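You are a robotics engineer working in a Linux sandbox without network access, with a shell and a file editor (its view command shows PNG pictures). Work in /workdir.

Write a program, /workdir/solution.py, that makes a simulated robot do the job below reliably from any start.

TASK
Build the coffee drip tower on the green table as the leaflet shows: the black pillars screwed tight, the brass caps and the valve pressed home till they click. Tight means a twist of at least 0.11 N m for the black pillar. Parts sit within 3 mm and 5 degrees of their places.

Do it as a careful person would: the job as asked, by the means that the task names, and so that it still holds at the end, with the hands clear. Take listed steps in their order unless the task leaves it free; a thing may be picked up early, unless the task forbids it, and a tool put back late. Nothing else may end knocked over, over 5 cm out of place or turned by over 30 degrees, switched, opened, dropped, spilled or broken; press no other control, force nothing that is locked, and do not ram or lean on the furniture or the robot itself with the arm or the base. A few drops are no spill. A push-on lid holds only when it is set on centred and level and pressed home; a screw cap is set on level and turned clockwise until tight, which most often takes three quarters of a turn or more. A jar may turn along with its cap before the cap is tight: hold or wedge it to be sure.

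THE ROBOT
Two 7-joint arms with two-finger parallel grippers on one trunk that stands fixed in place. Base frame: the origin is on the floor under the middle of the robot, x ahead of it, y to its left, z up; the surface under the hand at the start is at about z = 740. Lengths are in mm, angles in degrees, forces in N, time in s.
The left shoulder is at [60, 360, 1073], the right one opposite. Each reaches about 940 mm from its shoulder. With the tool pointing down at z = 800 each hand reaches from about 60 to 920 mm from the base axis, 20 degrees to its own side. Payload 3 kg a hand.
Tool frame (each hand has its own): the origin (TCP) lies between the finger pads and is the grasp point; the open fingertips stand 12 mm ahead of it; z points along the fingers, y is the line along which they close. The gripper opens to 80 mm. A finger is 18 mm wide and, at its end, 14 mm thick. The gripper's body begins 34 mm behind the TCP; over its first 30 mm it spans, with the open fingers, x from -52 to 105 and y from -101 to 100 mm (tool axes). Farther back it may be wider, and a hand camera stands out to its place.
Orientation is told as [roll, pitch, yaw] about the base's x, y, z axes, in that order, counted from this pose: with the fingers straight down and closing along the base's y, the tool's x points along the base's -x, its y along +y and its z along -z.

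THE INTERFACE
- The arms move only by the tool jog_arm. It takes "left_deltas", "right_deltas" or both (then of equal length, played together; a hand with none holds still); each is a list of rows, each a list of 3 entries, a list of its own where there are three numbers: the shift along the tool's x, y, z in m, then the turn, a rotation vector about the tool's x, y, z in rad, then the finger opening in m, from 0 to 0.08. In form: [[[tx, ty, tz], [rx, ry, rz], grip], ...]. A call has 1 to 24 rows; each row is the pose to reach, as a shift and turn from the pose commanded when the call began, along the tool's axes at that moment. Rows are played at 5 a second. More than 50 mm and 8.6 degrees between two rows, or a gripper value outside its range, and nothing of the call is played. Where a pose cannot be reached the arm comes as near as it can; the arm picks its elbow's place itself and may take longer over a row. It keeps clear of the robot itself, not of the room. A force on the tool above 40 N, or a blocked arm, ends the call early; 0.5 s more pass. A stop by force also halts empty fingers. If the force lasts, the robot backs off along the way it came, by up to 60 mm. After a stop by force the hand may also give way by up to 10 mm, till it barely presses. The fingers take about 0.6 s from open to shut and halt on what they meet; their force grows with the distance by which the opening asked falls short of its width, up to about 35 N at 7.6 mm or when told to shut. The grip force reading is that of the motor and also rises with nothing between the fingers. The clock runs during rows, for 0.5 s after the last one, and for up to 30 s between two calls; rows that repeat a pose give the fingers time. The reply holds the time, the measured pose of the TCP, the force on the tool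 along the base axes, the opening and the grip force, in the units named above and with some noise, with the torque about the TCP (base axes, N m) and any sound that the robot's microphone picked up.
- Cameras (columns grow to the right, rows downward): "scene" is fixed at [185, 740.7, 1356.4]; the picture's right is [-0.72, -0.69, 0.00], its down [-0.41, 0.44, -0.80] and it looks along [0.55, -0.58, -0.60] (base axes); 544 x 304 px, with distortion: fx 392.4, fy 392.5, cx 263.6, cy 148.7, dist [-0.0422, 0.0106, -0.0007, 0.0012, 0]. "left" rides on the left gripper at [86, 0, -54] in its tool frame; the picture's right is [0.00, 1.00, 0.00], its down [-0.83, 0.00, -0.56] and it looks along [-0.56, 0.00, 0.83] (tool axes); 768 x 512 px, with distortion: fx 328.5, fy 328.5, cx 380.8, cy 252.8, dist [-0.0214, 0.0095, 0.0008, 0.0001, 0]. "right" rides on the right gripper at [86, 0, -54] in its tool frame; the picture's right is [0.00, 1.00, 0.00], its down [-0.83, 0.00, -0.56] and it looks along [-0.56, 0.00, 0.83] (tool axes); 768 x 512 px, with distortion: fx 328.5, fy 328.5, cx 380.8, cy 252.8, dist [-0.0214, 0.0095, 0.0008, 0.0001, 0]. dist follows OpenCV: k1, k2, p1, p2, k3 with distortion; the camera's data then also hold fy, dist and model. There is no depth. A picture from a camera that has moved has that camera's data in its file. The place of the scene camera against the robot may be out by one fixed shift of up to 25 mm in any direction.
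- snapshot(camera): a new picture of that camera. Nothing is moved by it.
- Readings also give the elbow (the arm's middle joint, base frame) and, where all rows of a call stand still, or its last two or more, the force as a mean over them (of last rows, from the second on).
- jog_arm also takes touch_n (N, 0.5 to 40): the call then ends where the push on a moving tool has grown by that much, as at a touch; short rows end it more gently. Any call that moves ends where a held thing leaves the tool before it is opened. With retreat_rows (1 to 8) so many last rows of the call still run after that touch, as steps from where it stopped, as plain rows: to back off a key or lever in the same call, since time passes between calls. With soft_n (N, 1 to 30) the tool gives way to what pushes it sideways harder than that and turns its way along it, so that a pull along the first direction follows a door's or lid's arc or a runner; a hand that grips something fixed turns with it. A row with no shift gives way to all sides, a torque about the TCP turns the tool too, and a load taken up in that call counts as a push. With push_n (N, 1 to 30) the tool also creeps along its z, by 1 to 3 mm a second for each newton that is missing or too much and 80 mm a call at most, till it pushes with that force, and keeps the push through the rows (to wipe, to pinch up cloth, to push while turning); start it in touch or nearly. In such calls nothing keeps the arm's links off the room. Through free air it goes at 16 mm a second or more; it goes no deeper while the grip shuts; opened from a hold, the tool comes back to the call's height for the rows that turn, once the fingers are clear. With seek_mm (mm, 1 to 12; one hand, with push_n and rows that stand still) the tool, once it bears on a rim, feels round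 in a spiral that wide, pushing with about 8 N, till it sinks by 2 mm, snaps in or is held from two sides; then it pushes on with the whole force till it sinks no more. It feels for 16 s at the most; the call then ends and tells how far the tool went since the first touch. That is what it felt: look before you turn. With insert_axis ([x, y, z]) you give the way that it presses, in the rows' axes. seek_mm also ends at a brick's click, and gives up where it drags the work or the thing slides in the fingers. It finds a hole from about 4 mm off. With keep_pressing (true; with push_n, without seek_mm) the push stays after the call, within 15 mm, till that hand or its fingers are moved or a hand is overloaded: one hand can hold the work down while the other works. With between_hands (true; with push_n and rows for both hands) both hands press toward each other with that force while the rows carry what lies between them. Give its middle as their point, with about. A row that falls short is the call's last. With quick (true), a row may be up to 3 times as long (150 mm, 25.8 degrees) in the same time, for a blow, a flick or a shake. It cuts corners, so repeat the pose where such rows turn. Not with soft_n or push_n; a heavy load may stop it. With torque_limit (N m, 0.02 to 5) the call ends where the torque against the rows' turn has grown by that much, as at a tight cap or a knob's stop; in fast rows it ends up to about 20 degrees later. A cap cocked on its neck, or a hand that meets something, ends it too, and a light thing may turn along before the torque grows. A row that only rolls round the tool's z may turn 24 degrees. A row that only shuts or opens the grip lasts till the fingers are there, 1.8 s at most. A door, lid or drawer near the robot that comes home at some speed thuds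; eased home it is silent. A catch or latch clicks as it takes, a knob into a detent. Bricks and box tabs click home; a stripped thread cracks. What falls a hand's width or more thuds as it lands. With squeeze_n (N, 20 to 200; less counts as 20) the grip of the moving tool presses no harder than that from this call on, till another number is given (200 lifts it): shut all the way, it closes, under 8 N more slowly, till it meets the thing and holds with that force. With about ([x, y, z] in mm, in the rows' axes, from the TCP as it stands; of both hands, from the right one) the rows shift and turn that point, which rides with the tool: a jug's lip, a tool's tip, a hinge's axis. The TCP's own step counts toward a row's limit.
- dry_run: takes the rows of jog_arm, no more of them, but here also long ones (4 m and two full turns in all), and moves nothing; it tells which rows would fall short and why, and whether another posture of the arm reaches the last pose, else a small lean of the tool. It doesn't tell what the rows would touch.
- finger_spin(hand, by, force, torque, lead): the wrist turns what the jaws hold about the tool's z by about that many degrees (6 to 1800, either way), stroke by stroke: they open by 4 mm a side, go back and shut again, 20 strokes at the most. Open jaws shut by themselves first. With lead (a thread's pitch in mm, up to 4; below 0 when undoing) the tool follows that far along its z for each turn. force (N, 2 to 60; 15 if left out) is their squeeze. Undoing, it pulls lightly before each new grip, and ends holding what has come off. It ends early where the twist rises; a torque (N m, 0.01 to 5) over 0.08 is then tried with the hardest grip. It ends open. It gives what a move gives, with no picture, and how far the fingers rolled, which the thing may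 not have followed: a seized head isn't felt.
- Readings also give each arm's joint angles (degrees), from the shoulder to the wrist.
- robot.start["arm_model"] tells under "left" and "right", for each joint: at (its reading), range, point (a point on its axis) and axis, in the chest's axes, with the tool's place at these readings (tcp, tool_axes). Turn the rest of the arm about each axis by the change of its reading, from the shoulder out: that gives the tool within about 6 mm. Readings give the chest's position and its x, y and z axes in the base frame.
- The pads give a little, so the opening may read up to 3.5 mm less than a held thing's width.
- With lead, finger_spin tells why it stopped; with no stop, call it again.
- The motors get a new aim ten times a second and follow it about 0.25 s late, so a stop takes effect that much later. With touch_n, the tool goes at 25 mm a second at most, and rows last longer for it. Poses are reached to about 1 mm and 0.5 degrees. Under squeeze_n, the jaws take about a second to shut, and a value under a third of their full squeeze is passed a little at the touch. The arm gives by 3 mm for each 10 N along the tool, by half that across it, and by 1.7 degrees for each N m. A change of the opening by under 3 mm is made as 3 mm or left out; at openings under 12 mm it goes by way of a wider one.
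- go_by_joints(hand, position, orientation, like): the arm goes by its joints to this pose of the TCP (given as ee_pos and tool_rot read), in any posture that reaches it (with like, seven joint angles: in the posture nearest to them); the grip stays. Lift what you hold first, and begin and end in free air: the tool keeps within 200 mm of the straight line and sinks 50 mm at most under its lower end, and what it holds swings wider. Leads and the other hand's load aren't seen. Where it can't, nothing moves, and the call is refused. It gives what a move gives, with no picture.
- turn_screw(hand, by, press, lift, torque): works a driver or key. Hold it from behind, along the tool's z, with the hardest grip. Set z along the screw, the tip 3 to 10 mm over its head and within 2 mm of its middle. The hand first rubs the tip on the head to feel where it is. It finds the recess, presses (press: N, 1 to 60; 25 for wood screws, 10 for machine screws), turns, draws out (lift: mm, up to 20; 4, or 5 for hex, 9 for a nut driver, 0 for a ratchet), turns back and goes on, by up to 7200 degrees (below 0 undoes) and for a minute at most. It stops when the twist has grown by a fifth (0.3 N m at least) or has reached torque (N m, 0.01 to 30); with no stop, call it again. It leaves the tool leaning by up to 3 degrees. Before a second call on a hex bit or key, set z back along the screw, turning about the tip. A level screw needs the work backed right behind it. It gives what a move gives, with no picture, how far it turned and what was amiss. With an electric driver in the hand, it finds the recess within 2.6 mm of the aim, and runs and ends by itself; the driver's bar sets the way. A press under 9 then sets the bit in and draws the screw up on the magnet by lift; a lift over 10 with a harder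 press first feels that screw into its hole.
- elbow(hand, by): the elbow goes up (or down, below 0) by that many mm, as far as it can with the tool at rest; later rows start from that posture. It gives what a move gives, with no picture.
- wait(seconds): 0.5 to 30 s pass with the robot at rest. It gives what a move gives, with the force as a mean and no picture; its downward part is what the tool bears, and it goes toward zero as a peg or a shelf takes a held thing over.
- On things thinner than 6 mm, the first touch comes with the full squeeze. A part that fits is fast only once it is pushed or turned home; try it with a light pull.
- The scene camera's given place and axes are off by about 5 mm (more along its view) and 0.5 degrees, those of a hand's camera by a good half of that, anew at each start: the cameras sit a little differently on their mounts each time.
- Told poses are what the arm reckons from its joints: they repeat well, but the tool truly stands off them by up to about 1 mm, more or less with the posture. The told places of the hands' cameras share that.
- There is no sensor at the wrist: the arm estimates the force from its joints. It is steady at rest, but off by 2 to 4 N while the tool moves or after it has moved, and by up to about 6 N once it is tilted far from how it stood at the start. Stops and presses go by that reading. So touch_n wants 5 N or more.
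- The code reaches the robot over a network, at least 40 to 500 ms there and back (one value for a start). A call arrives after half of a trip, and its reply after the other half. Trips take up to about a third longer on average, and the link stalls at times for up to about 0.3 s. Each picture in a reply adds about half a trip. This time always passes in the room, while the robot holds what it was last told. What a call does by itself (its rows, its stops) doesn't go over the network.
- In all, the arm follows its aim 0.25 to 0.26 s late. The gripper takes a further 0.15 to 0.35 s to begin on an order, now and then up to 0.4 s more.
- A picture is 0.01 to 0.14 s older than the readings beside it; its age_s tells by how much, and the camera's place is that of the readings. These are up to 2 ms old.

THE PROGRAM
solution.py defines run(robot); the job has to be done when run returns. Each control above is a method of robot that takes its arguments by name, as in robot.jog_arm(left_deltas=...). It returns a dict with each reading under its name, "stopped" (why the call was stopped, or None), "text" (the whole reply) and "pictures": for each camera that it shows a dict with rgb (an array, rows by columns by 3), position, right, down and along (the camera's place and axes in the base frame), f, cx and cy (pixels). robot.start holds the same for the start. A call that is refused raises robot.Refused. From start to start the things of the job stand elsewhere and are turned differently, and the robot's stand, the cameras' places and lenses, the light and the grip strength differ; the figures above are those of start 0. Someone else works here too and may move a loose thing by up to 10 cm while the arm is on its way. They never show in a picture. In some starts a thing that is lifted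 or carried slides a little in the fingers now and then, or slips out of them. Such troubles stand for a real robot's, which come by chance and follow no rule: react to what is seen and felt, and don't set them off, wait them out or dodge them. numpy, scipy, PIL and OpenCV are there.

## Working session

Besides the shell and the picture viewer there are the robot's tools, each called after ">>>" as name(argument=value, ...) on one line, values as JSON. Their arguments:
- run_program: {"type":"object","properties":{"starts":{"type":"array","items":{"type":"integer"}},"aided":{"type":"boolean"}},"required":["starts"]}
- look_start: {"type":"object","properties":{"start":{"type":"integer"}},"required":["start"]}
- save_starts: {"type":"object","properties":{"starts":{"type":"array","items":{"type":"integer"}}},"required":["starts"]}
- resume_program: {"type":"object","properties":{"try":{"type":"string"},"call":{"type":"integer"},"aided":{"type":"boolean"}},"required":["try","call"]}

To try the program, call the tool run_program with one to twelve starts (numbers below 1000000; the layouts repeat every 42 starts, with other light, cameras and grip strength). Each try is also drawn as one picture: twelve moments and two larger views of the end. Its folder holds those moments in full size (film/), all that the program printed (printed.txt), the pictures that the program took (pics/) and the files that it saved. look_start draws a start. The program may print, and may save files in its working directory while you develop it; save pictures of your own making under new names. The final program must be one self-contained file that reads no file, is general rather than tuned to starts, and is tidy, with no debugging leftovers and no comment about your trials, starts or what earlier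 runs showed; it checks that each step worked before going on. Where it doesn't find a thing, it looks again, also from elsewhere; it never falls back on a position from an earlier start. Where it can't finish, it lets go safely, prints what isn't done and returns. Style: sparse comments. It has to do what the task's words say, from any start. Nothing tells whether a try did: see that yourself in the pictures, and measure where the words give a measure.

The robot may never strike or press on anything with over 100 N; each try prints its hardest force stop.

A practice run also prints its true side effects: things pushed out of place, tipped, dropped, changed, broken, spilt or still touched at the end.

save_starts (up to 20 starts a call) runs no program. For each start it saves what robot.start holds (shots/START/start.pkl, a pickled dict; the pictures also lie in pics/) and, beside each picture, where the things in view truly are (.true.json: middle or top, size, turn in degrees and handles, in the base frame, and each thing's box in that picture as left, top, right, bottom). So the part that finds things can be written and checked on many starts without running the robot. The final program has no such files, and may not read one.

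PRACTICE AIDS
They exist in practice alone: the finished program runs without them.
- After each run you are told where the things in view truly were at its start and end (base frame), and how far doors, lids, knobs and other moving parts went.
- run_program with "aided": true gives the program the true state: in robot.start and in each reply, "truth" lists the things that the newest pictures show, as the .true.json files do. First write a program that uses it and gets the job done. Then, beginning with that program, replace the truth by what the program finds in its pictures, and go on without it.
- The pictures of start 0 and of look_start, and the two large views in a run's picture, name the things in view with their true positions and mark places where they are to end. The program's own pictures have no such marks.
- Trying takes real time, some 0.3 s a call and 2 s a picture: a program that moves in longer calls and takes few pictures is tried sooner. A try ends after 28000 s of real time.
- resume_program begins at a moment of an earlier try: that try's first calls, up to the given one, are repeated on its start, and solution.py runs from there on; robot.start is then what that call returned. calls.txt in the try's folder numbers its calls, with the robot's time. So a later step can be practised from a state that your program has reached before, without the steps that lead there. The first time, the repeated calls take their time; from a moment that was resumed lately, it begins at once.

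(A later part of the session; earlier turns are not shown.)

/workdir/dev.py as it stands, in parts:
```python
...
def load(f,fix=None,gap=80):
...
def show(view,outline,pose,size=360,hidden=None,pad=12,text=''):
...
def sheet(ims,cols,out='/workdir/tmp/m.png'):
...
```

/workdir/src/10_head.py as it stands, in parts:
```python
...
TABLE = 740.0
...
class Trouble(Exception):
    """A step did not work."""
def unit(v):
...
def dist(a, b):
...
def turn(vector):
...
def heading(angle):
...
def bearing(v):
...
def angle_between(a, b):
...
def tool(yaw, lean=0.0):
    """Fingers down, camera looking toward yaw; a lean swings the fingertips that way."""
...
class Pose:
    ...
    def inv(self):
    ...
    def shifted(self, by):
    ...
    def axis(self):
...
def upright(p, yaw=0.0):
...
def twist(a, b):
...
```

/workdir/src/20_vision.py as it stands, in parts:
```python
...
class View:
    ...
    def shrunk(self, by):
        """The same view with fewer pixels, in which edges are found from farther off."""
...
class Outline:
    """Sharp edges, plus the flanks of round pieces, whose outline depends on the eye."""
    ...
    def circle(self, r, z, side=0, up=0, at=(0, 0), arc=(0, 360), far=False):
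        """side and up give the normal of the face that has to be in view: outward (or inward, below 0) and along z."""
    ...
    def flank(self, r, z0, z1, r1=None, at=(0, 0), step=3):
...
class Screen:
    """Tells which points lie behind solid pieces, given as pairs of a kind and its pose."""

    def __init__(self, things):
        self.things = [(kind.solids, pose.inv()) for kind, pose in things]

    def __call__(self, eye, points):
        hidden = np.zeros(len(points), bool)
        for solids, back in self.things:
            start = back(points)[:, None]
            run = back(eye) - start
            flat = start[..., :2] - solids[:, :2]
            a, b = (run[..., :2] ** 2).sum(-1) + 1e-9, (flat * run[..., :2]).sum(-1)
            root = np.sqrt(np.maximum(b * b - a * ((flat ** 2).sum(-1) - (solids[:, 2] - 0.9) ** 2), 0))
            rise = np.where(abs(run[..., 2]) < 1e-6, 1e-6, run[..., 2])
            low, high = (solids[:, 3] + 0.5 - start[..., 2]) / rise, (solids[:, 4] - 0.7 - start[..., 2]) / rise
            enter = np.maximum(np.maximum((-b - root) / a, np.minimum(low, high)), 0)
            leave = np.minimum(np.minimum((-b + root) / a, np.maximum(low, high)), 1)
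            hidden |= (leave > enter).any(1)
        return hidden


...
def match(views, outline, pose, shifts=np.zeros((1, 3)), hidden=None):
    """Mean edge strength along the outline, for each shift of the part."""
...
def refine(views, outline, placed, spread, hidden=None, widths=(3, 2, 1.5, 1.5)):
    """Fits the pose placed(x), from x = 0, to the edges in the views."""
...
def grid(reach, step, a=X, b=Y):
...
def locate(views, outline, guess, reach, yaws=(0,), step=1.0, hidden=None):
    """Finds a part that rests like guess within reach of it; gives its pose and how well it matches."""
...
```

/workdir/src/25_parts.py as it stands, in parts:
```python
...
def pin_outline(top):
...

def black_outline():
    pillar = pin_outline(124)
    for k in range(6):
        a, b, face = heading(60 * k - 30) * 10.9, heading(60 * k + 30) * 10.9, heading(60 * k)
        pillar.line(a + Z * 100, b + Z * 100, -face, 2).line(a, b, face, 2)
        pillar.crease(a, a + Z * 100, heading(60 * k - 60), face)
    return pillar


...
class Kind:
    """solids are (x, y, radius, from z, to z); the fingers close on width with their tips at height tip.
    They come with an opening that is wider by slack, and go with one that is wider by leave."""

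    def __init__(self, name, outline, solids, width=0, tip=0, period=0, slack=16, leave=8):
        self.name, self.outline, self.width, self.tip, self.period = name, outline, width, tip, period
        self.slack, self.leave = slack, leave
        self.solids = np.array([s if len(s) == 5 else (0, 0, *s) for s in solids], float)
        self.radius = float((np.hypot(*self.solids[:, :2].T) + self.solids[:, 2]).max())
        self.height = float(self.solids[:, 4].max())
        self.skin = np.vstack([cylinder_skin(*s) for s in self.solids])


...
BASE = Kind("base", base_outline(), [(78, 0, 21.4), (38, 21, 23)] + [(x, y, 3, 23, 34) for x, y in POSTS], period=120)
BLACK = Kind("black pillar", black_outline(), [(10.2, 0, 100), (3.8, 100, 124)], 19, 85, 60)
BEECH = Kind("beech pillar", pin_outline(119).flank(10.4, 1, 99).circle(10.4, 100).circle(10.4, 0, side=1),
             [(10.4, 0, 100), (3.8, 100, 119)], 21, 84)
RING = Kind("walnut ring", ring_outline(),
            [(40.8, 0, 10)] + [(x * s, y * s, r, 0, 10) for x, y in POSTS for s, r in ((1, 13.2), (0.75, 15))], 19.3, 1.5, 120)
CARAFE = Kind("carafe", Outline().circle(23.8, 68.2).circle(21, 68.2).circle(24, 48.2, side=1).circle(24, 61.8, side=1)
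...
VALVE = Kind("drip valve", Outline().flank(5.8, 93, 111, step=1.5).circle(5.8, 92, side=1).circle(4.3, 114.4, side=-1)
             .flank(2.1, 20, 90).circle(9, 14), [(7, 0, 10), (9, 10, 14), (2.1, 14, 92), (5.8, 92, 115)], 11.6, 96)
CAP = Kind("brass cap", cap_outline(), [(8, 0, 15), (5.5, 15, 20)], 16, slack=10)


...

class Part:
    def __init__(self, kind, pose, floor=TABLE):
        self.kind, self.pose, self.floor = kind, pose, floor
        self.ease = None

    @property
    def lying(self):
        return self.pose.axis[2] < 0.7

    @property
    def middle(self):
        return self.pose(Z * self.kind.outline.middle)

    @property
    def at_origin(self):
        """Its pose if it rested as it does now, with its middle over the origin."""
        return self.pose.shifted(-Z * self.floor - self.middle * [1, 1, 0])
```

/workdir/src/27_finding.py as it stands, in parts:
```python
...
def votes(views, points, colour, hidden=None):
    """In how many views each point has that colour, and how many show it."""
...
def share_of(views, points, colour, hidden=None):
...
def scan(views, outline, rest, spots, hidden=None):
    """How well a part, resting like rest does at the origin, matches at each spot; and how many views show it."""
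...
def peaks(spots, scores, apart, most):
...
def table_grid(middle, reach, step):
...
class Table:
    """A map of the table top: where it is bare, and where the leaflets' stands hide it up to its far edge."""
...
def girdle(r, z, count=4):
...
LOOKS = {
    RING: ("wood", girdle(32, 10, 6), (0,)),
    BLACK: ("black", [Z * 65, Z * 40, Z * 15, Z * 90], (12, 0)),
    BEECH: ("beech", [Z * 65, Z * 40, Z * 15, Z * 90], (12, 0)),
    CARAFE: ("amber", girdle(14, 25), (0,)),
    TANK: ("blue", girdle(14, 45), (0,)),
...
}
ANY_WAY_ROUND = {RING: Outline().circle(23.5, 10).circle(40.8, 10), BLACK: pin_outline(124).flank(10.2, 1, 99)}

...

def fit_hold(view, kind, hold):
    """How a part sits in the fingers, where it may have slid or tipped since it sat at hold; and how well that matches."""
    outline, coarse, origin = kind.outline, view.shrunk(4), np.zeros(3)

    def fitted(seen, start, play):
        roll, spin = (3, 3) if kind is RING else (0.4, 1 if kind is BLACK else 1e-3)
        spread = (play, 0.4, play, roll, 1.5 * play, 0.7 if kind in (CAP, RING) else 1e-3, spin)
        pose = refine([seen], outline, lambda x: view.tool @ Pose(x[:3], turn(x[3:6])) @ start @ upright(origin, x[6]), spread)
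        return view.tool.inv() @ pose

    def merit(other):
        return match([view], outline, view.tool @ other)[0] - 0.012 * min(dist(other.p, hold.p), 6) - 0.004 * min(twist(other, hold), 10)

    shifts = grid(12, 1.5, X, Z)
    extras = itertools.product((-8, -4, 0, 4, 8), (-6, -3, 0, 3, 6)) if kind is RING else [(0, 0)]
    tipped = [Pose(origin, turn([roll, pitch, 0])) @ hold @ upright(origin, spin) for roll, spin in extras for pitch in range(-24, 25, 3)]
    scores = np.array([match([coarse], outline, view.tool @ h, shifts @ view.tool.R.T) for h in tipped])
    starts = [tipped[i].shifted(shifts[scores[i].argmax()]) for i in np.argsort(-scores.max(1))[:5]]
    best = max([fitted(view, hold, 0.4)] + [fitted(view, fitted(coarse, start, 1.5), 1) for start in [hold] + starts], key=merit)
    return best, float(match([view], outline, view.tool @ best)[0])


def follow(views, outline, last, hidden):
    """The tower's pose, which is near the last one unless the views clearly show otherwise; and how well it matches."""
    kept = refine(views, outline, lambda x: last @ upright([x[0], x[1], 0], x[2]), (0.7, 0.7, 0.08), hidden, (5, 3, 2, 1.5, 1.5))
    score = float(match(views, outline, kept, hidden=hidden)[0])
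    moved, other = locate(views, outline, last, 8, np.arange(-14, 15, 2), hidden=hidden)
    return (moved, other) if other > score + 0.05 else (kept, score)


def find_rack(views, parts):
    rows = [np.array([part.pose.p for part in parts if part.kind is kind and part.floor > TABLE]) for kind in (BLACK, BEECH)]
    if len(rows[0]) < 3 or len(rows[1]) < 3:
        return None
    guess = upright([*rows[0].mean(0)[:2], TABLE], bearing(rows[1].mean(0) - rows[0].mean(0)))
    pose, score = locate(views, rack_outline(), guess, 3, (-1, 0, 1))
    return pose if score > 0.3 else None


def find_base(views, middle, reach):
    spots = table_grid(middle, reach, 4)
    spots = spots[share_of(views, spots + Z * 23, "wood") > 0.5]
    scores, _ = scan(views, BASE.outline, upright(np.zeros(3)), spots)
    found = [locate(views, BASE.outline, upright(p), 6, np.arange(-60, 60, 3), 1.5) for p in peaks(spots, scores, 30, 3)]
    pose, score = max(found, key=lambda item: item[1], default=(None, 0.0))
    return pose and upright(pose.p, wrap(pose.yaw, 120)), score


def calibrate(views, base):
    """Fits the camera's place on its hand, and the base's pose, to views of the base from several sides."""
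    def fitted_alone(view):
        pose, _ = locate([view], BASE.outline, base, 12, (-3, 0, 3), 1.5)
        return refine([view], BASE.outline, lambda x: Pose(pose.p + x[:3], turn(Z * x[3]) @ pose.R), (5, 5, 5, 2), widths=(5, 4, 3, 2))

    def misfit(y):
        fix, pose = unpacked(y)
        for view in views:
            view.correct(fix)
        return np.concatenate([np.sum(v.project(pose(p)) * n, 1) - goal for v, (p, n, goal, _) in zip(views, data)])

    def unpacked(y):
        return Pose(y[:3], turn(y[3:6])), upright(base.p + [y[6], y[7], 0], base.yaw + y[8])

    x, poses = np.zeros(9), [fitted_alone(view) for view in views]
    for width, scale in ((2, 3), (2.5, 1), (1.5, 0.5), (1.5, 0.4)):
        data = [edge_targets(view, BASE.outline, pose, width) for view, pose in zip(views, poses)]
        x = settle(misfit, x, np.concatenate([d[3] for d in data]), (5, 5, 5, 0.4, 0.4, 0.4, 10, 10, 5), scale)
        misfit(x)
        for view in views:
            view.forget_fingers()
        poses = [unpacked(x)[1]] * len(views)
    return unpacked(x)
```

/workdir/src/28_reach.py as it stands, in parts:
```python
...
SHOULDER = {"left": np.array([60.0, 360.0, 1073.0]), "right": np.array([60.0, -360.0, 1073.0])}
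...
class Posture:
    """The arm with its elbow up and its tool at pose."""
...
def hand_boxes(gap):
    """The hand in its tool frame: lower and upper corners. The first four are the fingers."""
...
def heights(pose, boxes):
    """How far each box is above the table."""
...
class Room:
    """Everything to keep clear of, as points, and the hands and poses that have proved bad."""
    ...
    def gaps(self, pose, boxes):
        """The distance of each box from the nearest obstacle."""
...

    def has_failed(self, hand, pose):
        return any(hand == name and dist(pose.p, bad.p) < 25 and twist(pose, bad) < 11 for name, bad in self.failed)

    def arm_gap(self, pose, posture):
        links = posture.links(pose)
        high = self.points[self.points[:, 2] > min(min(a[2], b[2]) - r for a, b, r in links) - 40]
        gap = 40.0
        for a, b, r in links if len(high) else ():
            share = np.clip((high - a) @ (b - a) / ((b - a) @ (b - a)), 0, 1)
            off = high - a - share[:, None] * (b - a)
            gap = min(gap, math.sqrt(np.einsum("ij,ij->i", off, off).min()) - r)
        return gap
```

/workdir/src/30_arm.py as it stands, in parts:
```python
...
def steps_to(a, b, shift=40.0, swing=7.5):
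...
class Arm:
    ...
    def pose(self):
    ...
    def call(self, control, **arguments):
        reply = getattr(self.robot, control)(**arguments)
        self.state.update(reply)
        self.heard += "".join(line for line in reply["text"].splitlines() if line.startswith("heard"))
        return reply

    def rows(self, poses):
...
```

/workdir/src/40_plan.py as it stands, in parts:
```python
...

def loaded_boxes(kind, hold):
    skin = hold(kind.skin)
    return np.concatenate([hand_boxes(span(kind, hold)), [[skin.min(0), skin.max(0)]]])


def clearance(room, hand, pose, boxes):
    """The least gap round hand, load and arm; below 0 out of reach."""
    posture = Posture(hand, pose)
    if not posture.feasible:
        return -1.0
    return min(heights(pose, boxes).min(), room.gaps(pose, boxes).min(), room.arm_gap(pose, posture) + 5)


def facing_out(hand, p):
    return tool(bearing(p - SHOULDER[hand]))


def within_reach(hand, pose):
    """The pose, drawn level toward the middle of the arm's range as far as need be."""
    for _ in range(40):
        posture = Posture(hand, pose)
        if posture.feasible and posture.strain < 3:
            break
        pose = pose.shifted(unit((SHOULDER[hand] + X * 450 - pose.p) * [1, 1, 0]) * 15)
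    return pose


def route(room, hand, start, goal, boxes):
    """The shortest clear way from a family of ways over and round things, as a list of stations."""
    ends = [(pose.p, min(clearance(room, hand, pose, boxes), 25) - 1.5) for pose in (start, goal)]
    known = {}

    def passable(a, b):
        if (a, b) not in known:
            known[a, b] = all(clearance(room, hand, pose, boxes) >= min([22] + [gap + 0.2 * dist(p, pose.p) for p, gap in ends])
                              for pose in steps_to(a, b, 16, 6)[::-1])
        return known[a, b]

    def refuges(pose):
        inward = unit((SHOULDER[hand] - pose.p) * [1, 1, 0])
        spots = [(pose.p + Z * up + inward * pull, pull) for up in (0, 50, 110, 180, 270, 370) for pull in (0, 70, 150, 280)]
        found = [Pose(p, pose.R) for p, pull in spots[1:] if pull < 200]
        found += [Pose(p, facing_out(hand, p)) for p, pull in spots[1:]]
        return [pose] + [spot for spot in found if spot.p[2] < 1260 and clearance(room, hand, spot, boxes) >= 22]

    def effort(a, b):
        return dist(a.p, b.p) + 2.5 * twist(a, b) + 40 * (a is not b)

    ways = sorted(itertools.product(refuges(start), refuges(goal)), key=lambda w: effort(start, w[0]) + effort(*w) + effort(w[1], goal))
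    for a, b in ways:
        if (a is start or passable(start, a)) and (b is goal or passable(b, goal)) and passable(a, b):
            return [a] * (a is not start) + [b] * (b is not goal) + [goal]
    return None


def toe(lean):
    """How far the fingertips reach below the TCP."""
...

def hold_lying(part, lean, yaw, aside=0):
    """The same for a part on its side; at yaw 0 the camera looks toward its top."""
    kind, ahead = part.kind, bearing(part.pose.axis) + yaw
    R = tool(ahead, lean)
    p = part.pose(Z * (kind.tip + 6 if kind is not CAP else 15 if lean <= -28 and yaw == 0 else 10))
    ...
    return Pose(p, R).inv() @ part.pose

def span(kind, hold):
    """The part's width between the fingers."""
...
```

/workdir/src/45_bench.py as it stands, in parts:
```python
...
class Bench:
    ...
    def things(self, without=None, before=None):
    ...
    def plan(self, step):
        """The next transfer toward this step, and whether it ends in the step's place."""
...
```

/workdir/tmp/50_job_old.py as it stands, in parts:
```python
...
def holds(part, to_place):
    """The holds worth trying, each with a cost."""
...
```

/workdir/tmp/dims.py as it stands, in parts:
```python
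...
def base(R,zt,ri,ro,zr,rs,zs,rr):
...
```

View /workdir/tmp/m.png

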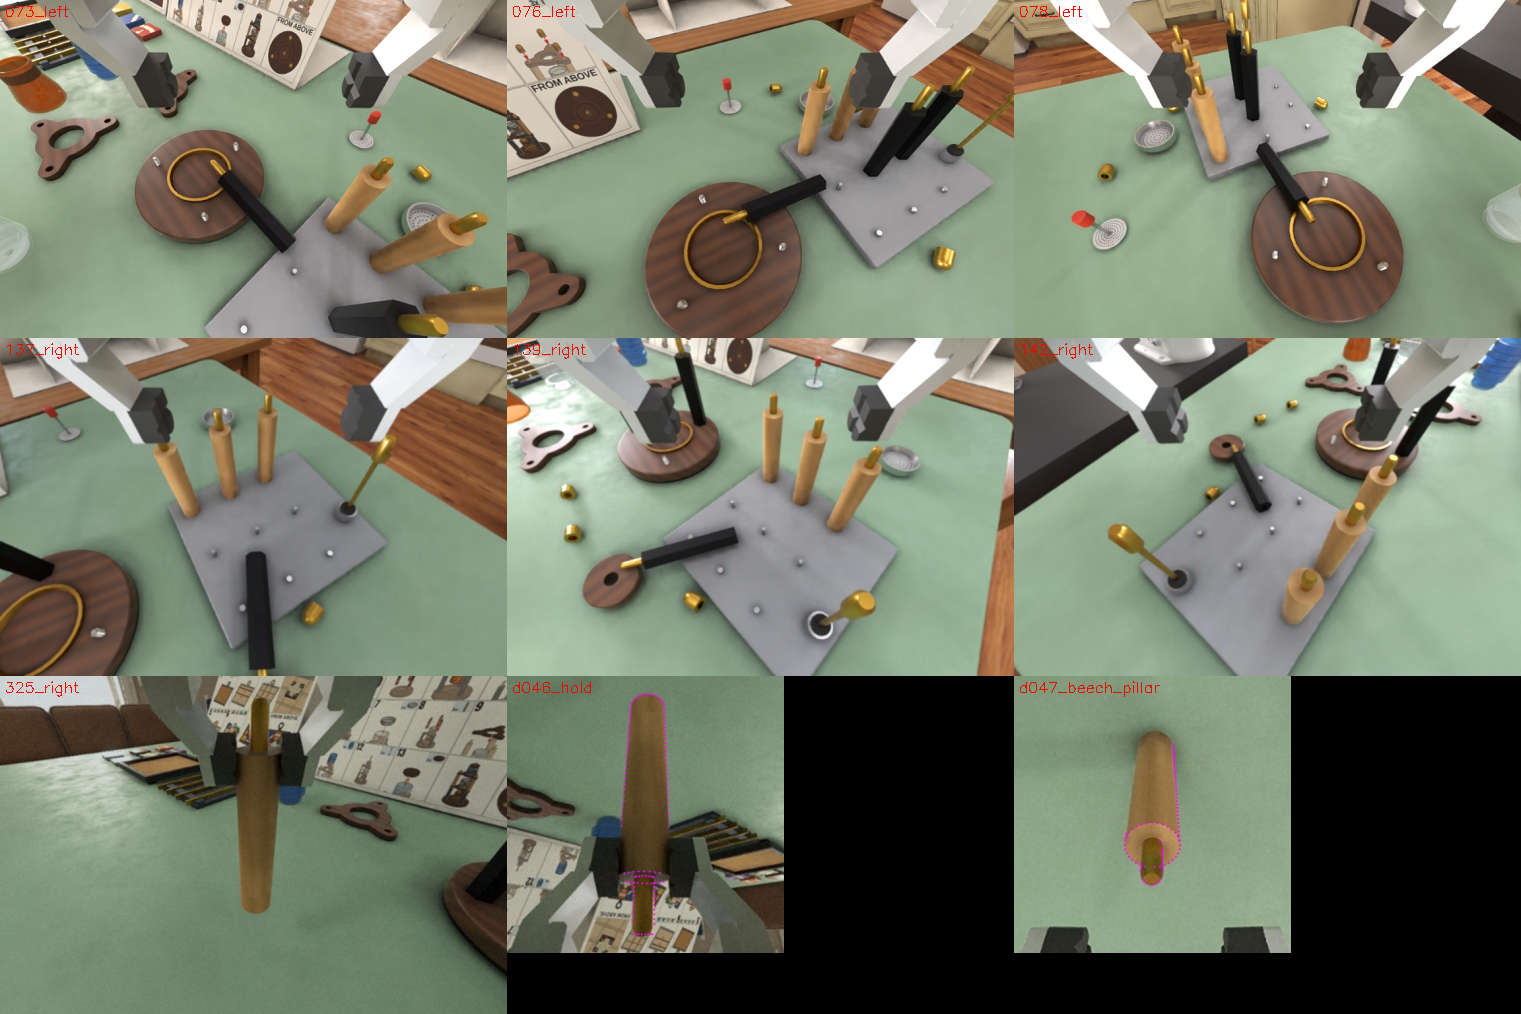

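```bash
cd /workdir && cat >> dev.py <<'EOF'
def bench_from(run,tag):
    clock,d=pickle.load(open(f'/workdir/runs/{run}/cp_{tag}.pkl','rb'))
    job=Bench(); job.base=Pose(*d['base']); job.loose=[Part(globals()[k],Pose(*p),f) for k,p,f in d['loose']]; job.clutter=np.array(d['clutter'],float)
    for s,done in zip(job.steps,d['steps']): s.done=done
    o,top,bare,n=d['table']; t=job.table=Table.__new__(Table); t.cells=table_grid(np.array(o)+640,640,4).reshape(n,n,3)
    t.top,t.bare=(np.unpackbits(m)[:n*n].reshape(n,n)>0 for m in (top,bare)); t.leeway=4*cv2.distanceTransform(t.top.astype(np.uint8),cv2.DIST_L2,3)
    job.fix={h:Pose(*f) for h,f in d['fix'].items()}
    return job
def pic(run,n,job,gap=80):
    f=glob.glob(f'/workdir/runs/{run}/pics/{n:03d}_*.png')[0]
    return load(f,job.fix['left' if 'left' in f else 'right'],gap)
EOF
cat > tmp/t10.py <<'EOF'
exec(open('/workdir/dev.py').read())
for run,tag in (('024_start14','13'),('024_start30','02')):
    job=bench_from(run,tag); step=[s for s in job.steps if not s.done][0]
    tr,final=job.plan(step); job.loose.remove(tr.part)
    room=job.room(job.things()); boxes=loaded_boxes(step.kind,tr.hold)
    a=(tr.start@tr.hold.inv()).shifted(Z*60); b=(tr.end@tr.hold.inv()).shifted(Z*step.rise)
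    print(run,tr.hand,a.p,b.p,route(room,tr.hand,a,b,boxes) is not None)
    for name,p in (('a',a),('b',b)):
        for up in (0,16,32,50,80,110,150):
            q=p.shifted(Z*up); P=Posture(tr.hand,q)
            print(name,up,'%.0f'%clearance(room,tr.hand,q,boxes),room.gaps(q,boxes).round(),'arm %.0f'%room.arm_gap(q,P),P.feasible,np.round([P.span,P.bend,P.roll,P.spin]))
EOF
python3 tmp/t10.py
```

```text
024_start14 right [ 798.87 -151.5   910.35] [ 716.71  170.37 1020.35] False
a 0 8 [ 45.  57.  60.  73.  87. 106.  93.  66.  94. 111.   8.] arm 40 True [635.  42.  22.  61.]
a 16 8 [ 57.  67.  73.  84. 101. 121. 109.  78. 108. 127.   8.] arm 40 True [636.  43.  21.  60.]
a 32 8 [ 71.  79.  88.  97. 115. 137. 124.  91. 122. 143.   8.] arm 40 True [636.  45.  21.  60.]
a 50 14 [ 87.  94. 104. 112. 131. 154. 141. 107. 138. 161.  14.] arm 40 True [638.  47.  20.  59.]
a 80 34 [115. 121. 132. 139. 158. 184. 171. 134. 166. 191.  34.] arm 40 True [641.  50.  19.  58.]
a 110 45 [144. 148. 161. 166. 186. 213. 200. 163. 195. 221.  61.] arm 40 True [646.  53.  18.  56.]
a 150 45 [182. 185. 199. 203. 227. 268. 240. 244. 260. 297.  98.] arm 40 True [654.  57.  17.  55.]
b 0 18 [ 83.  72.  99.  70.  69. 119. 106. 118. 138. 140.  18.] arm 40 True [700.  55.   3. -10.]
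b 16 18 [ 98.  78. 114.  80.  84. 133. 118. 132. 148. 155.  18.] arm 40 True [703.  57.   3. -10.]
b 32 24 [113.  87. 129.  91.  99. 147. 131. 147. 160. 170.  24.] arm 40 True [706.  60.   3. -10.]
b 50 38 [126.  98. 140. 104. 116. 163. 146. 164. 173. 186.  38.] arm 40 True [710.  63.   3.  -9.]
b 80 -1 [144. 120. 159. 129. 144. 190. 173. 184. 197. 214.  65.] arm 40 False [717.  70.   3.  -9.]
b 110 -1 [165. 145. 181. 155. 172. 218. 201. 205. 223. 243.  93.] arm 40 False [726.  76.   3.  -9.]
b 150 -1 [197. 180. 213. 192. 211. 255. 238. 237. 258. 280. 116.] arm 40 False [739.  79.   3.  -9.]
024_start30 right [ 680.02 -200.11  909.  ] [659.92 117.99 906.  ] True
a 0 10 [ 37.  40.  53.  48.  72. 113.  85.  98. 111. 142.  10.] arm 40 True [554.  47.   0. -71.]
a 16 10 [ 52.  52.  67.  63.  88. 129. 101. 113. 127. 158.  10.] arm 40 True [555.  49.   0. -71.]
a 32 11 [ 67.  66.  82.  78. 104. 145. 116. 128. 143. 174.  11.] arm 40 True [557.  51.   0. -71.]
a 50 16 [ 85.  82.  99.  96. 122. 163. 133. 145. 161. 192.  16.] arm 40 True [560.  53.   0. -71.]
a 80 32 [114. 111. 127. 125. 152. 193. 163. 174. 191. 222.  32.] arm 40 True [566.  56.   0. -71.]
a 110 45 [142. 140. 156. 155. 182. 223. 192. 204. 221. 252.  60.] arm 40 True [573.  60.   0. -71.]
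a 150 45 [181. 179. 196. 195. 222. 263. 232. 243. 261. 292.  99.] arm 40 True [585.  65.   0. -71.]
b 0 35 [ 97.  74. 104.  71.  72. 102.  78. 150. 137. 123.  35.] arm 40 True [680.  64.   0. -31.]
b 16 45 [101.  78. 109.  78.  84. 117.  91. 165. 148. 139.  51.] arm 40 True [681.  66.   0. -31.]
b 32 45 [105.  84. 115.  87.  98. 132. 105. 178. 159. 155.  67.] arm 40 True [683.  67.   0. -31.]
b 50 45 [113.  93. 125. 100. 114. 150. 121. 189. 173. 173.  76.] arm 40 True [685.  69.   0. -31.]
b 80 45 [131. 114. 145. 123. 142. 179. 149. 208. 197. 203.  80.] arm 40 True [690.  73.   0. -31.]
b 110 45 [153. 138. 168. 150. 170. 208. 177. 230. 223. 233.  88.] arm 40 True [695.  77.   0. -31.]
b 150 45 [185. 174. 201. 186. 209. 247. 216. 262. 258. 273. 109.] arm 40 True [705.  83.   0. -31.]
```

```bash
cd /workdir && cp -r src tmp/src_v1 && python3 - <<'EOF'
import re
def sub(f,a,b,n=1):
    s=open(f).read(); assert s.count(a)>=1,(f,a); open(f,'w').write(s.replace(a,b) if n==0 else s.replace(a,b,n))
f='src/20_vision.py'
sub(f,'''    """Tells which points lie behind solid pieces, given as pairs of a kind and its pose."""

    def __init__(self, things):
        self.things = [(kind.solids, pose.inv()) for kind, pose in things]
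''','''    """Tells which points lie behind things, given as pairs of a kind and its pose, or before one of the kind sought."""

    def __init__(self, things, sought=None):
        self.things = [(kind.solids, pose.inv(), -9 * (kind is sought)) for kind, pose in things]
''')
sub(f,"for solids, back in self.things:","for solids, back, beyond in self.things:")
sub(f,"np.minimum(low, high)), 0)","np.minimum(low, high)), beyond)")
f='src/25_parts.py'
sub(f,'''    They come with an opening that is wider by slack, and go with one that is wider by leave."""

    def __init__(self, name, outline, solids, width=0, tip=0, period=0, slack=16, leave=8):
        self.name, self.outline, self.width, self.tip, self.period = name, outline, width, tip, period
        self.slack, self.leave = slack, leave
''','''    They come with an opening that is wider by slack, and go with one that is wider by leave.
    plain is an outline that fits however the part is turned about its axis."""

    def __init__(self, name, outline, solids, width=0, tip=0, period=0, slack=16, leave=8, plain=None):
        self.name, self.outline, self.width, self.tip, self.period = name, outline, width, tip, period
        self.slack, self.leave, self.plain = slack, leave, plain or outline
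''')
sub(f,'''def black_outline():''','''def round_pillar(r, top):
    return pin_outline(top).flank(r, 1, 99).circle(r, 100, up=1).circle(r, 100, side=1).circle(r, 0, side=1).circle(r, 0, up=-1, far=True)


def black_outline():''')
sub(f,'''[(10.2, 0, 100), (3.8, 100, 124)], 19, 85, 60)
BEECH = Kind("beech pillar", pin_outline(119).flank(10.4, 1, 99).circle(10.4, 100).circle(10.4, 0, side=1),
             [(10.4, 0, 100), (3.8, 100, 119)], 21, 84)''','''[(10.2, 0, 100), (3.8, 100, 124)], 19, 85, 60, plain=round_pillar(10.2, 124))
BEECH = Kind("beech pillar", round_pillar(10.4, 119), [(10.4, 0, 100), (3.8, 100, 119)], 21, 84)''')
sub(f,'''((1, 13.2), (0.75, 15))], 19.3, 1.5, 120)''','''((1, 13.2), (0.75, 15))], 19.3, 1.5, 120,
            plain=Outline().circle(23.5, 10).circle(40.8, 10))''')
EOF
grep -n "plain\|round_pillar" src/25_parts.py
```

```text
22:def round_pillar(r, top):
43:    plain is an outline that fits however the part is turned about its axis."""
45:    def __init__(self, name, outline, solids, width=0, tip=0, period=0, slack=16, leave=8, plain=None):
47:        self.slack, self.leave, self.plain = slack, leave, plain or outline
61:BLACK = Kind("black pillar", black_outline(), [(10.2, 0, 100), (3.8, 100, 124)], 19, 85, 60, plain=round_pillar(10.2, 124))
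62:BEECH = Kind("beech pillar", round_pillar(10.4, 119), [(10.4, 0, 100), (3.8, 100, 119)], 21, 84)
65:            plain=Outline().circle(23.5, 10).circle(40.8, 10))
```

```bash
cd /workdir && cat > tmp/ed.py <<'EOF'
def sub(f,a,b,n=1):
    f='/workdir/'+f
    s=open(f).read(); assert s.count(a)>=1,(f,a); assert n==0 or s.count(a)==1,('many',f,a); open(f,'w').write(s.replace(a,b))
def block(f,start,end,new):
    """replace from the line that begins with start up to (not including) the one that begins with end"""
    f='/workdir/'+f
    s=open(f).read(); i=s.index(start); j=s.index(end,i+1) if end else len(s); open(f,'w').write(s[:i]+new+s[j:])
EOF
python3 - <<'EOF'
exec(open('/workdir/tmp/ed.py').read())
f='src/25_parts.py'
sub(f,'''    return pin_outline(top).flank(r, 1, 99).circle(r, 100, up=1).circle(r, 100, side=1).circle(r, 0, side=1).circle(r, 0, up=-1, far=True)
''','''    pillar = pin_outline(top).flank(r, 1, 99)
    for z, up in ((0, -1), (100, 1)):
        pillar.circle(r, z, side=1).circle(r, z, up=up, far=True)
    return pillar
''')
sub(f,'''[(8, 0, 15), (5.5, 15, 20)], 16, slack=10)
''','''[(8, 0, 15), (5.5, 15, 20)], 16, 5, slack=10)
RODS = (BLACK, BEECH, VALVE)
''')
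block(f,'class Part:',None,'''def tilted(middle, axis, kind):
    """The pose of a part with its middle there and its y level."""
    R = turn(Z * bearing(axis)) @ turn(Y * angle_between(axis, Z))
    return Pose(middle - R[:, 2] * kind.outline.middle, R)


def on_side(kind):
    """How the part lies on a level top, with its middle over the origin."""
    tilt, height = {CAP: (101, 8), VALVE: (92, 7.5)}.get(kind, (90, kind.radius))
    return tilted(Z * height, turn(Y * tilt) @ Z, kind)


class Part:
    def __init__(self, kind, pose, floor=TABLE):
        self.kind, self.pose, self.floor = kind, pose, floor
        self.ease = None

    @property
    def lying(self):
        return angle_between(self.pose.axis, Z) > (8 if self.kind in RODS else 45)

    @property
    def outline(self):
        return self.kind.plain if self.lying else self.kind.outline

    @property
    def middle(self):
        return self.pose(Z * self.kind.outline.middle)

    @property
    def at_origin(self):
        """Its pose if it rested much as it does now, with its middle over the origin."""
        return on_side(self.kind) if self.lying else upright(np.zeros(3))


''')
f='src/27_finding.py'
block(f,'ANY_WAY_ROUND =','def fit_hold','''

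def screen_round(things, p, sought=None):
    return Screen([(kind, pose) for kind, pose in things if dist(pose.p[:2], p[:2]) < 220], sought)


def likeness(views, part, hidden=None):
    """From 0 to 1, how much the views look like this part."""
    colour, marks, _ = LOOKS[part.kind]
    yes, shown = votes(views, part.pose(marks), colour, hidden)
    score = match(views, part.outline, part.pose, hidden=hidden)[0] * yes.sum() / max(shown.sum(), 1)
    if part.kind is CAP:
        score *= 1 - share_of(views, part.middle + np.array(girdle(17, 0, 8)), colour).mean()
    return float(score)


def resting_parts(views, kind, rest, spots, most, others):
    """Likely parts that rest at these spots as rest does at the origin."""
    colour, marks, _ = LOOKS[kind]
    marks, found = rest(marks), []
    spots = spots[share_of(views, spots + marks[0], colour) > 0.15]
    scores = share_of(views, spots[:, None] + marks, colour).mean(1)
    spots, scores = spots[scores > 0.3], scores[scores > 0.3]
    if kind is not CAP:
        scores *= scan(views, kind.plain, rest, spots)[0]
    yaws = np.arange(0, 360, 15) if rest.axis[2] < 0.5 else np.arange(0, kind.period or 1, 4)
    for p in peaks(spots, scores, kind.radius + 4, most + (5 if kind is CAP else 2)):
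        pose, _ = locate(views, kind.outline, rest.shifted(p), 4, yaws, hidden=screen_round(others, p))
        found.append(Part(kind, pose, p[2]))
    return found


def streaks(cells, most):
    """The middles and directions of the longest thin, straight runs among these points."""
    cells, found = cells[np.random.default_rng(0).permutation(len(cells))[:1500]], []
    while len(found) < most and len(cells) > 8:
        apart = np.linalg.norm(cells[:, None] - cells, axis=2)
        pairs = np.argwhere((apart > 30) & (apart < 100))
        if not len(pairs):
            break
        a, b = cells[pairs[np.linspace(0, len(pairs) - 1, 1200).astype(int)].T]
        offsets = cells - (a + b)[:, None] / 2
        along = np.einsum("ijk,ik->ij", offsets, unit(b - a))
        across = np.where(abs(along) < 56, np.sqrt(np.maximum((offsets ** 2).sum(2) - along ** 2, 0)), 99)
        filled = sum(((across < 6) & (abs(along - z) < 4)).any(1) for z in range(-52, 53, 8))
        core, shell = (across < 12).sum(1), ((across > 16) & (across < 28)).sum(1)
        best = (filled * (core / (core + shell)) + 1e-3 * core).argmax()
        members = cells[across[best] < 12]
        found.append((members.mean(0), np.linalg.svd(members - members.mean(0), full_matrices=False)[2][0]))
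        cells = cells[across[best] > 18]
    return found


def loosely(views, outline, pose, hidden, play=5, widths=(3, 2, 1.5, 1.5)):
    """Fits a round part's place and tilt."""
    middle = Pose(Z * outline.middle)
    return refine(views, outline, lambda x: pose @ middle @ Pose(x[:3], turn([x[3], x[4], 0])) @ middle.inv(), [play] * 5, hidden, widths)


def fallen_rods(views, kind, spots, others):
    """Likely pillars or valves that lie or lean, at any angle, over these spots."""
    colour, found, coarse = LOOKS[kind][0], [], [view.shrunk(3) for view in views]
    spots = spots[::1 if kind is VALVE else 3]
    cells = np.vstack([(spots + Z * z)[votes(views, spots + Z * z, colour)[0] >= 2] for z in range(5, 80, 3)])
    yes, shown = votes(views, cells, colour, Screen(others, kind))
    for middle, axis in streaks(cells[(yes >= 2) & (yes > 0.7 * shown)], 5):
        hidden = screen_round(others, middle, kind)
        for way in (axis, -axis):
            pose = loosely(coarse, Outline().flank(kind.solids[:, 2].min() if kind is VALVE else 10.3, 30, 90), tilted(middle, way, kind), hidden)
            slides = np.arange(-56, 40, 1.5)[:, None] * pose.axis
            pose = pose.shifted(slides[match(views + coarse, kind.plain, pose, slides, hidden).argmax()])
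            pose = loosely(views, kind.plain, loosely(coarse, kind.plain, pose, hidden), hidden)
            found.append(Part(kind, tilted(pose(Z * kind.outline.middle), pose.axis, kind)))
    return [part for part in found if part.lying and part.pose(kind.skin)[:, 2].min() > TABLE - 5]


def overlap(part, kind, pose):
    """Whether the part would be inside that other thing."""
    inside = pose.inv()(part.pose(Z * np.linspace(0.1, 0.9, 9)[:, None] * part.kind.height))[:, None]
    x, y, r, low, high = kind.solids.T
    return ((np.hypot(inside[..., 0] - x, inside[..., 1] - y) < r + 3 * (kind is part.kind))
            & (inside[..., 2] > low) & (inside[..., 2] < high)).any(1).sum() > 2


def find_parts(views, kind, spots, most, others, dropped):
    """Up to so many parts of this kind at these spots, apart from the others; a dropped one may have landed any way."""
    free = spots
    for other, pose in others:
        if not (other in (RING, BASE) and (kind is CAP or dropped) or pose.p[2] > TABLE + 40 or pose.axis[2] < 0.5 and other in RODS):
            room = (41 if other is RING else other.radius) + min(kind.radius, 41) - 5
            free = free[np.hypot(*(free - pose(Z * other.outline.middle))[:, :2].T) > room]
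    rests = [on_side(kind)] * (kind is CAP) + [upright(np.zeros(3))] * (kind is not CAP or dropped)
    floors = LOOKS[kind][2] + tuple(z for z in (12, 23) if dropped and min(abs(z - floor) for floor in LOOKS[kind][2]) > 2)
    found = [part for rest in rests for floor in floors for part in resting_parts(views, kind, rest, free + Z * floor, most, others)]
    if dropped and kind in RODS:
        found += fallen_rods(views, kind, spots, others)
    parts, rated = [], [(likeness(views, part, screen_round(others, part.middle, kind)), part) for part in found]
    for score, part in sorted(rated, key=lambda item: -item[0]):
        if score > 0.35 and all(dist(part.middle[:2], other.middle[:2]) > 1.5 * kind.radius for other in parts) \\
                and not any(overlap(part, *other) for other in others):
            part.score = score
            parts.append(part)
    return parts[:most]


''')
sub(f,'''def fit_hold(view, kind, hold):''','''def fit_hold(view, part, hold):''')
sub(f,'''    outline, coarse, origin = kind.outline, view.shrunk(4), np.zeros(3)''','''    kind, outline, coarse, origin = part.kind, part.outline, view.shrunk(4), np.zeros(3)''')
EOF
cat > tmp/t11.py <<'EOF'
exec(open('/workdir/dev.py').read())
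ims=[]
for run,tag,kind,near,rm,pics in (('024_start30','01',BLACK,(712,-5),(680,-90),(73,76,78)),('024_start15','04',BLACK,(538,-4),(538,-4),(137,139,142)),
    ('024_start15','04',BLACK,None,(538,-4),(146,148,150,152,156,158,160,162)),('024_start14','13',BEECH,(512,250),(800,-150),None),('024_start14','13',BEECH,None,(800,-150),None)):
    job=bench_from(run,tag); job.loose.remove(min(job.loose,key=lambda p:dist(p.middle[:2],rm)))
    if pics is None:
        ns=sorted(int(os.path.basename(f)[:3]) for f in glob.glob(f'runs/{run}/pics/*.png')); ns=[n for n in ns if 280<n<320]; pics=ns[-12:-9] if near else ns[-9:-1]; print(ns,pics)
    views=[pic(run,n,job) for n in pics]; t=time.time()
    spots=job.table.spots(near,160,2.5) if near else job.table.spots(job.base.p,560,2.5)
    P=find_parts(views,kind,spots,3,job.things(),True)
    print(run,'%.1fs'%(time.time()-t),[(p.middle.round(1),round(angle_between(p.pose.axis,Z),1),round(bearing(p.pose.axis)),round(p.score,2)) for p in P])
    if P: ims+=[show(v,P[0].outline,P[0].pose,300) for v in views[:3]]
sheet(ims,6)
EOF
python3 tmp/t11.py
```

```text
Traceback (most recent call last):
  File "/workdir/tmp/t11.py", line 10, in <module>
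    P=find_parts(views,kind,spots,3,job.things(),True)
  File "<string>", line 749, in find_parts
  File "<string>", line 722, in fallen_rods
  File "<string>", line 709, in loosely
  File "<string>", line 213, in middle
ValueError: zero-size array to reduction operation maximum which has no identity
```

```bash
cd /workdir && python3 - <<'EOF'
exec(open('/workdir/tmp/ed.py').read())
f='src/27_finding.py'
block(f,'def loosely','def overlap','''def loosely(views, kind, pose, hidden, outline=None):
    """Fits a part's place and tilt."""
    middle = Pose(Z * kind.outline.middle)
    return refine(views, outline or kind.plain, lambda x: pose @ middle @ Pose(x[:3], turn([x[3], x[4], 0])) @ middle.inv(), [5] * 5, hidden)


def fallen_rods(views, kind, spots, others):
    """Likely pillars or valves that lie or lean, at any angle, over these spots."""
    colour, found, coarse = LOOKS[kind][0], [], [view.shrunk(3) for view in views]
    spots, shaft = (spots, Outline().flank(2.1, 0, 60)) if kind is VALVE else (spots[::3], Outline().flank(10.3, 30, 90))
    cells = np.vstack([(spots + Z * z)[votes(views, spots + Z * z, colour)[0] >= 2] for z in range(5, 80, 3)])
    yes, shown = votes(views, cells, colour, Screen(others, kind))
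    for middle, axis in streaks(cells[(yes >= 2) & (yes > 0.7 * shown)], 5):
        hidden = screen_round(others, middle, kind)
        for way in (axis, -axis):
            pose = loosely(coarse, kind, tilted(middle, way, kind), hidden, shaft)
            slides = np.arange(-56, 40, 1.5)[:, None] * pose.axis
            pose = pose.shifted(slides[match(views + coarse, kind.plain, pose, slides, hidden).argmax()])
            pose = loosely(views, kind, loosely(coarse, kind, pose, hidden), hidden)
            found.append(Part(kind, tilted(pose(Z * kind.outline.middle), pose.axis, kind)))
    return [part for part in found if part.lying and part.pose(kind.skin)[:, 2].min() > TABLE - 5]


''')
EOF
python3 tmp/t11.py
```

```text
024_start30 3.4s [(array([694.4, -10.2, 772.7]), 78.7, 90, 0.75), (array([694.4, -32.9, 768.1]), 100.8, -90, 0.57)]
024_start15 3.4s [(array([464.1,  53.1, 762.3]), 89.8, 144, 0.72), (array([482.4,  39.9, 761. ]), 89.5, -36, 0.6)]
024_start15 9.5s [(array([464. ,  54. , 761.8]), 88.3, 144, 0.76), (array([482.9,  40.4, 760.9]), 90.6, -36, 0.55)]
[282, 285, 294, 297, 299, 301, 303, 305, 307, 310, 312, 314, 316, 318] [294, 297, 299]
024_start14 1.6s [(array([491.1, 135.8, 751.8]), 89.3, -132, 0.74), (array([503.2, 149.3, 751.6]), 90.5, 48, 0.65)]
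[282, 285, 294, 297, 299, 301, 303, 305, 307, 310, 312, 314, 316, 318] [301, 303, 305, 307, 310, 312, 314, 316]
024_start14 8.4s [(array([491.7, 135.5, 750. ]), 90.0, -132, 0.74), (array([503.8, 149.1, 750. ]), 90.1, 48, 0.64)]
```

```bash
cd /workdir && python3 - <<'EOF'
exec(open('/workdir/tmp/ed.py').read())
f='src/27_finding.py'
sub(f,'''        hidden = screen_round(others, middle, kind)
        for way in (axis, -axis):
''','''        hidden, ways = screen_round(others, middle, kind), []
        for way in (axis, -axis):
''')
sub(f,'''            found.append(Part(kind, tilted(pose(Z * kind.outline.middle), pose.axis, kind)))
''','''            brass = share_of(views, pose([Z * 106, Z * 112]), "brass").mean()
            ways.append((match(views, kind.plain, pose, hidden=hidden)[0] + 0.2 * brass, pose))
        pose = max(ways, key=lambda item: item[0])[1]
        found.append(Part(kind, tilted(pose(Z * kind.outline.middle), pose.axis, kind)))
''')
sub(f,'''def fit_hold(view, part, hold):''','''def find_askew(views, kind, seat, hidden):
    """The part that matches best in this seat or somewhat above and beside it."""
    coarse, middle = [view.shrunk(3) for view in views], seat(Z * kind.outline.middle)
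    shifts = (grid(9, 3)[:, None] + Z * np.arange(0, 25, 3)[:, None]).reshape(-1, 3)
    tips = [np.zeros(3)] + [heading(way) * tip for tip in (8, 16, 24) for way in range(0, 360, 40)]
    poses = [Pose(middle, turn(tip)) @ seat.shifted(-middle) for tip in tips]
    outline = kind.plain if kind is BLACK else kind.outline
    scores = np.array([match(coarse, outline, pose, shifts, hidden) for pose in poses])
    starts = [poses[i].shifted(shifts[scores[i].argmax()]) for i in np.argsort(-scores.max(1))[:4]]
    fits = [loosely(views, kind, loosely(coarse, kind, pose, hidden, outline), hidden, outline) for pose in starts]
    fits += [loosely(views, kind, seat, hidden, outline)]
    return Part(kind, max(fits, key=lambda pose: match(views, outline, pose, hidden=hidden)[0] - 0.004 * dist(pose.p, seat.p)))


def fit_hold(view, part, hold):''')
block(f,'def follow','def find_rack','''def follow(views, outline, last, hidden, search=True):
    """The tower's pose, which is near the last one unless the views clearly show otherwise; and how well it matches."""
    kept = refine(views, outline, lambda x: last @ upright([x[0], x[1], 0], x[2]), (0.7, 0.7, 0.08), hidden, (5, 3, 2, 1.5, 1.5))
    score = float(match(views, outline, kept, hidden=hidden)[0])
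    moved, other = locate(views, outline, last, 8, np.arange(-14, 15, 2), hidden=hidden) if search else (kept, score)
    return (moved, other) if other > score + 0.05 else (kept, score)


''')
block(f,'def find_base','def calibrate','''def find_base(views, middle, reach, outline=BASE.outline, yaw=0.0):
    spots = table_grid(middle, reach, 4)
    spots = spots[share_of(views, spots[:, None] + girdle(68, 21, 8), "wood").mean(1) > 0.35]
    scores, _ = scan(views, BASE.outline, upright(np.zeros(3)), spots)
    found = [locate(views, outline, upright(p, yaw), 6, np.arange(-60, 60, 3), 1.5) for p in peaks(spots, scores, 30, 3)]
    return max(found, key=lambda item: item[1], default=(None, 0.0))


''')
f='src/28_reach.py'
sub(f,'''    @property
    def feasible(self):
        return 250 < self.span < 716 and 14 < self.bend < 160 and self.roll < 115 and -108 < self.spin < 197
''','''    @property
    def excess(self):
        """Above 0 where it is beyond the arm's range."""
        return max(250 - self.span, self.span - 716, 14 - self.bend, self.bend - 160, self.roll - 115, -108 - self.spin, self.spin - 197)
''')
sub(f,'''    def has_failed(self''','''    def gap_round(self, kind, pose):
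        """The distance of a part from the table and the nearest obstacle."""
        near = pose.inv()(self.points[np.abs(self.points - pose.p).max(1) < 170])[:, None]
        x, y, r, low, high = kind.solids.T
        beside, beyond = np.hypot(near[..., 0] - x, near[..., 1] - y) - r, np.maximum(low - near[..., 2], near[..., 2] - high)
        return np.hypot(np.maximum(beside, 0), np.maximum(beyond, 0)).min(initial=pose(kind.skin)[:, 2].min() - TABLE)

    def has_failed(self''')
sub(f,'''        high = self.points[self.points[:, 2] > min(min(a[2], b[2]) - r for a, b, r in links) - 40]
        gap = 40.0
''','''        lowest = min(min(a[2], b[2]) - r for a, b, r in links)
        high, gap = self.points[self.points[:, 2] > lowest - 40], min(40.0, lowest - TABLE)
''')
f='src/30_arm.py'
sub(f,'''    @property
    def boxes(self):
        return hand_boxes(self.gap) if self.part is None else loaded_boxes(self.part.kind, self.hold)

''','')
sub(f,'''    @property
    def force(self):
        return np.array(self.state[self.name + "_ft_force"], float)

''','')
sub(f,'''        reply = getattr(self.robot, control)(**arguments)
''','''        try:
            reply = getattr(self.robot, control)(**arguments)
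        except self.robot.Refused as refusal:
            raise Trouble(f"{control} was refused: {refusal}") from refusal
''')
f='src/40_plan.py'
block(f,'def loaded_boxes','def facing_out','''def clearance(room, arm, pose):
    """The least gap round the arm, its hand and what it holds."""
    boxes = hand_boxes(max(arm.gap, arm.opening))
    gap = min(heights(pose, boxes).min(), room.gaps(pose, boxes).min(), room.arm_gap(pose, Posture(arm.name, pose)) + 5)
    return min(gap, room.gap_round(arm.part.kind, pose @ arm.hold)) if arm.part else gap


''')
sub(f,"if posture.feasible and posture.strain < 3:","if posture.excess < 0 and posture.strain < 3:")
block(f,'def route','def toe','''def route(room, arm, goal, margin):
    """The shortest way with this margin, from a family of ways over and round things, as a list of stations."""
    hand, start, known = arm.name, arm.pose, {}
    ends = [(pose.p, clearance(room, arm, pose) - 1.5, Posture(hand, pose).excess + 1) for pose in (start, goal)]

    def clear(pose):
        return Posture(hand, pose).excess < max([0] + [excess - 0.02 * dist(p, pose.p) for p, _, excess in ends]) and \\
            clearance(room, arm, pose) >= min([margin] + [gap + (margin - 10) / 60 * dist(p, pose.p) for p, gap, _ in ends])

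    def passable(a, b):
        if (a, b) not in known:
            known[a, b] = all(map(clear, steps_to(a, b, 16, 6)[::-1]))
        return known[a, b]

    def refuges(pose):
        inward = unit((SHOULDER[hand] - pose.p) * [1, 1, 0])
        spots = [(pose.p + Z * up + inward * pull, pull) for up in (0, 50, 110, 180, 270, 370) for pull in (0, 70, 150, 280)]
        found = [Pose(p, pose.R) for p, pull in spots[1:] if pull < 200]
        found += [Pose(p, facing_out(hand, p)) for p, pull in spots[1:]]
        return [pose] + [spot for spot in found if spot.p[2] < 1260 and clear(spot)]

    def effort(a, b):
        return dist(a.p, b.p) + 2.5 * twist(a, b) + 40 * (a is not b)

    ways = sorted(itertools.product(refuges(start), refuges(goal)), key=lambda w: effort(start, w[0]) + effort(*w) + effort(w[1], goal))
    for a, b in ways:
        if (a is start or passable(start, a)) and (b is goal or passable(b, goal)) and passable(a, b):
            return [a] * (a is not start) + [b] * (b is not goal) + [goal]
    return None


''')
block(f,'def hold_lying','def span','''def hold_lying(part, lean, yaw, along, aside=0, above=0):
    """The same for a part on its side, held that far along it; at yaw 0 the camera looks toward its top."""
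    ahead = bearing(part.pose.axis) + yaw
    R, p = tool(ahead, lean), part.pose(Z * along)
    floor = part.floor if part.kind is CAP else p[2] - part.kind.width / 2
    p += heading(ahead) * aside - 3.5 * R[:, 2]
    p[2] = max(p[2], floor + 1.2 + above + toe(lean))
    return Pose(p, R).inv() @ part.pose


def fits_hand(kind, hold):
    return Room(hold(kind.skin)).gaps(Pose(np.zeros(3)), hand_boxes(kind.width)[4:]).min() > 4


''')
sub(f,"        if not posture.feasible:\n            return math.inf","        if posture.excess > 0:\n            return math.inf")
EOF
grep -n "feasible\|\.boxes\|loaded_boxes\|ANY_WAY\|resting(" src/*.py exp/hooks.py exp/util.py
```

```text
src/50_job.py:21:        way = route(self.room(self.things()), arm.name, arm.pose, goal, arm.boxes)
src/50_job.py:33:            for option in (o for o in options if clearance(room, arm.name, o, arm.boxes) > 25):
```

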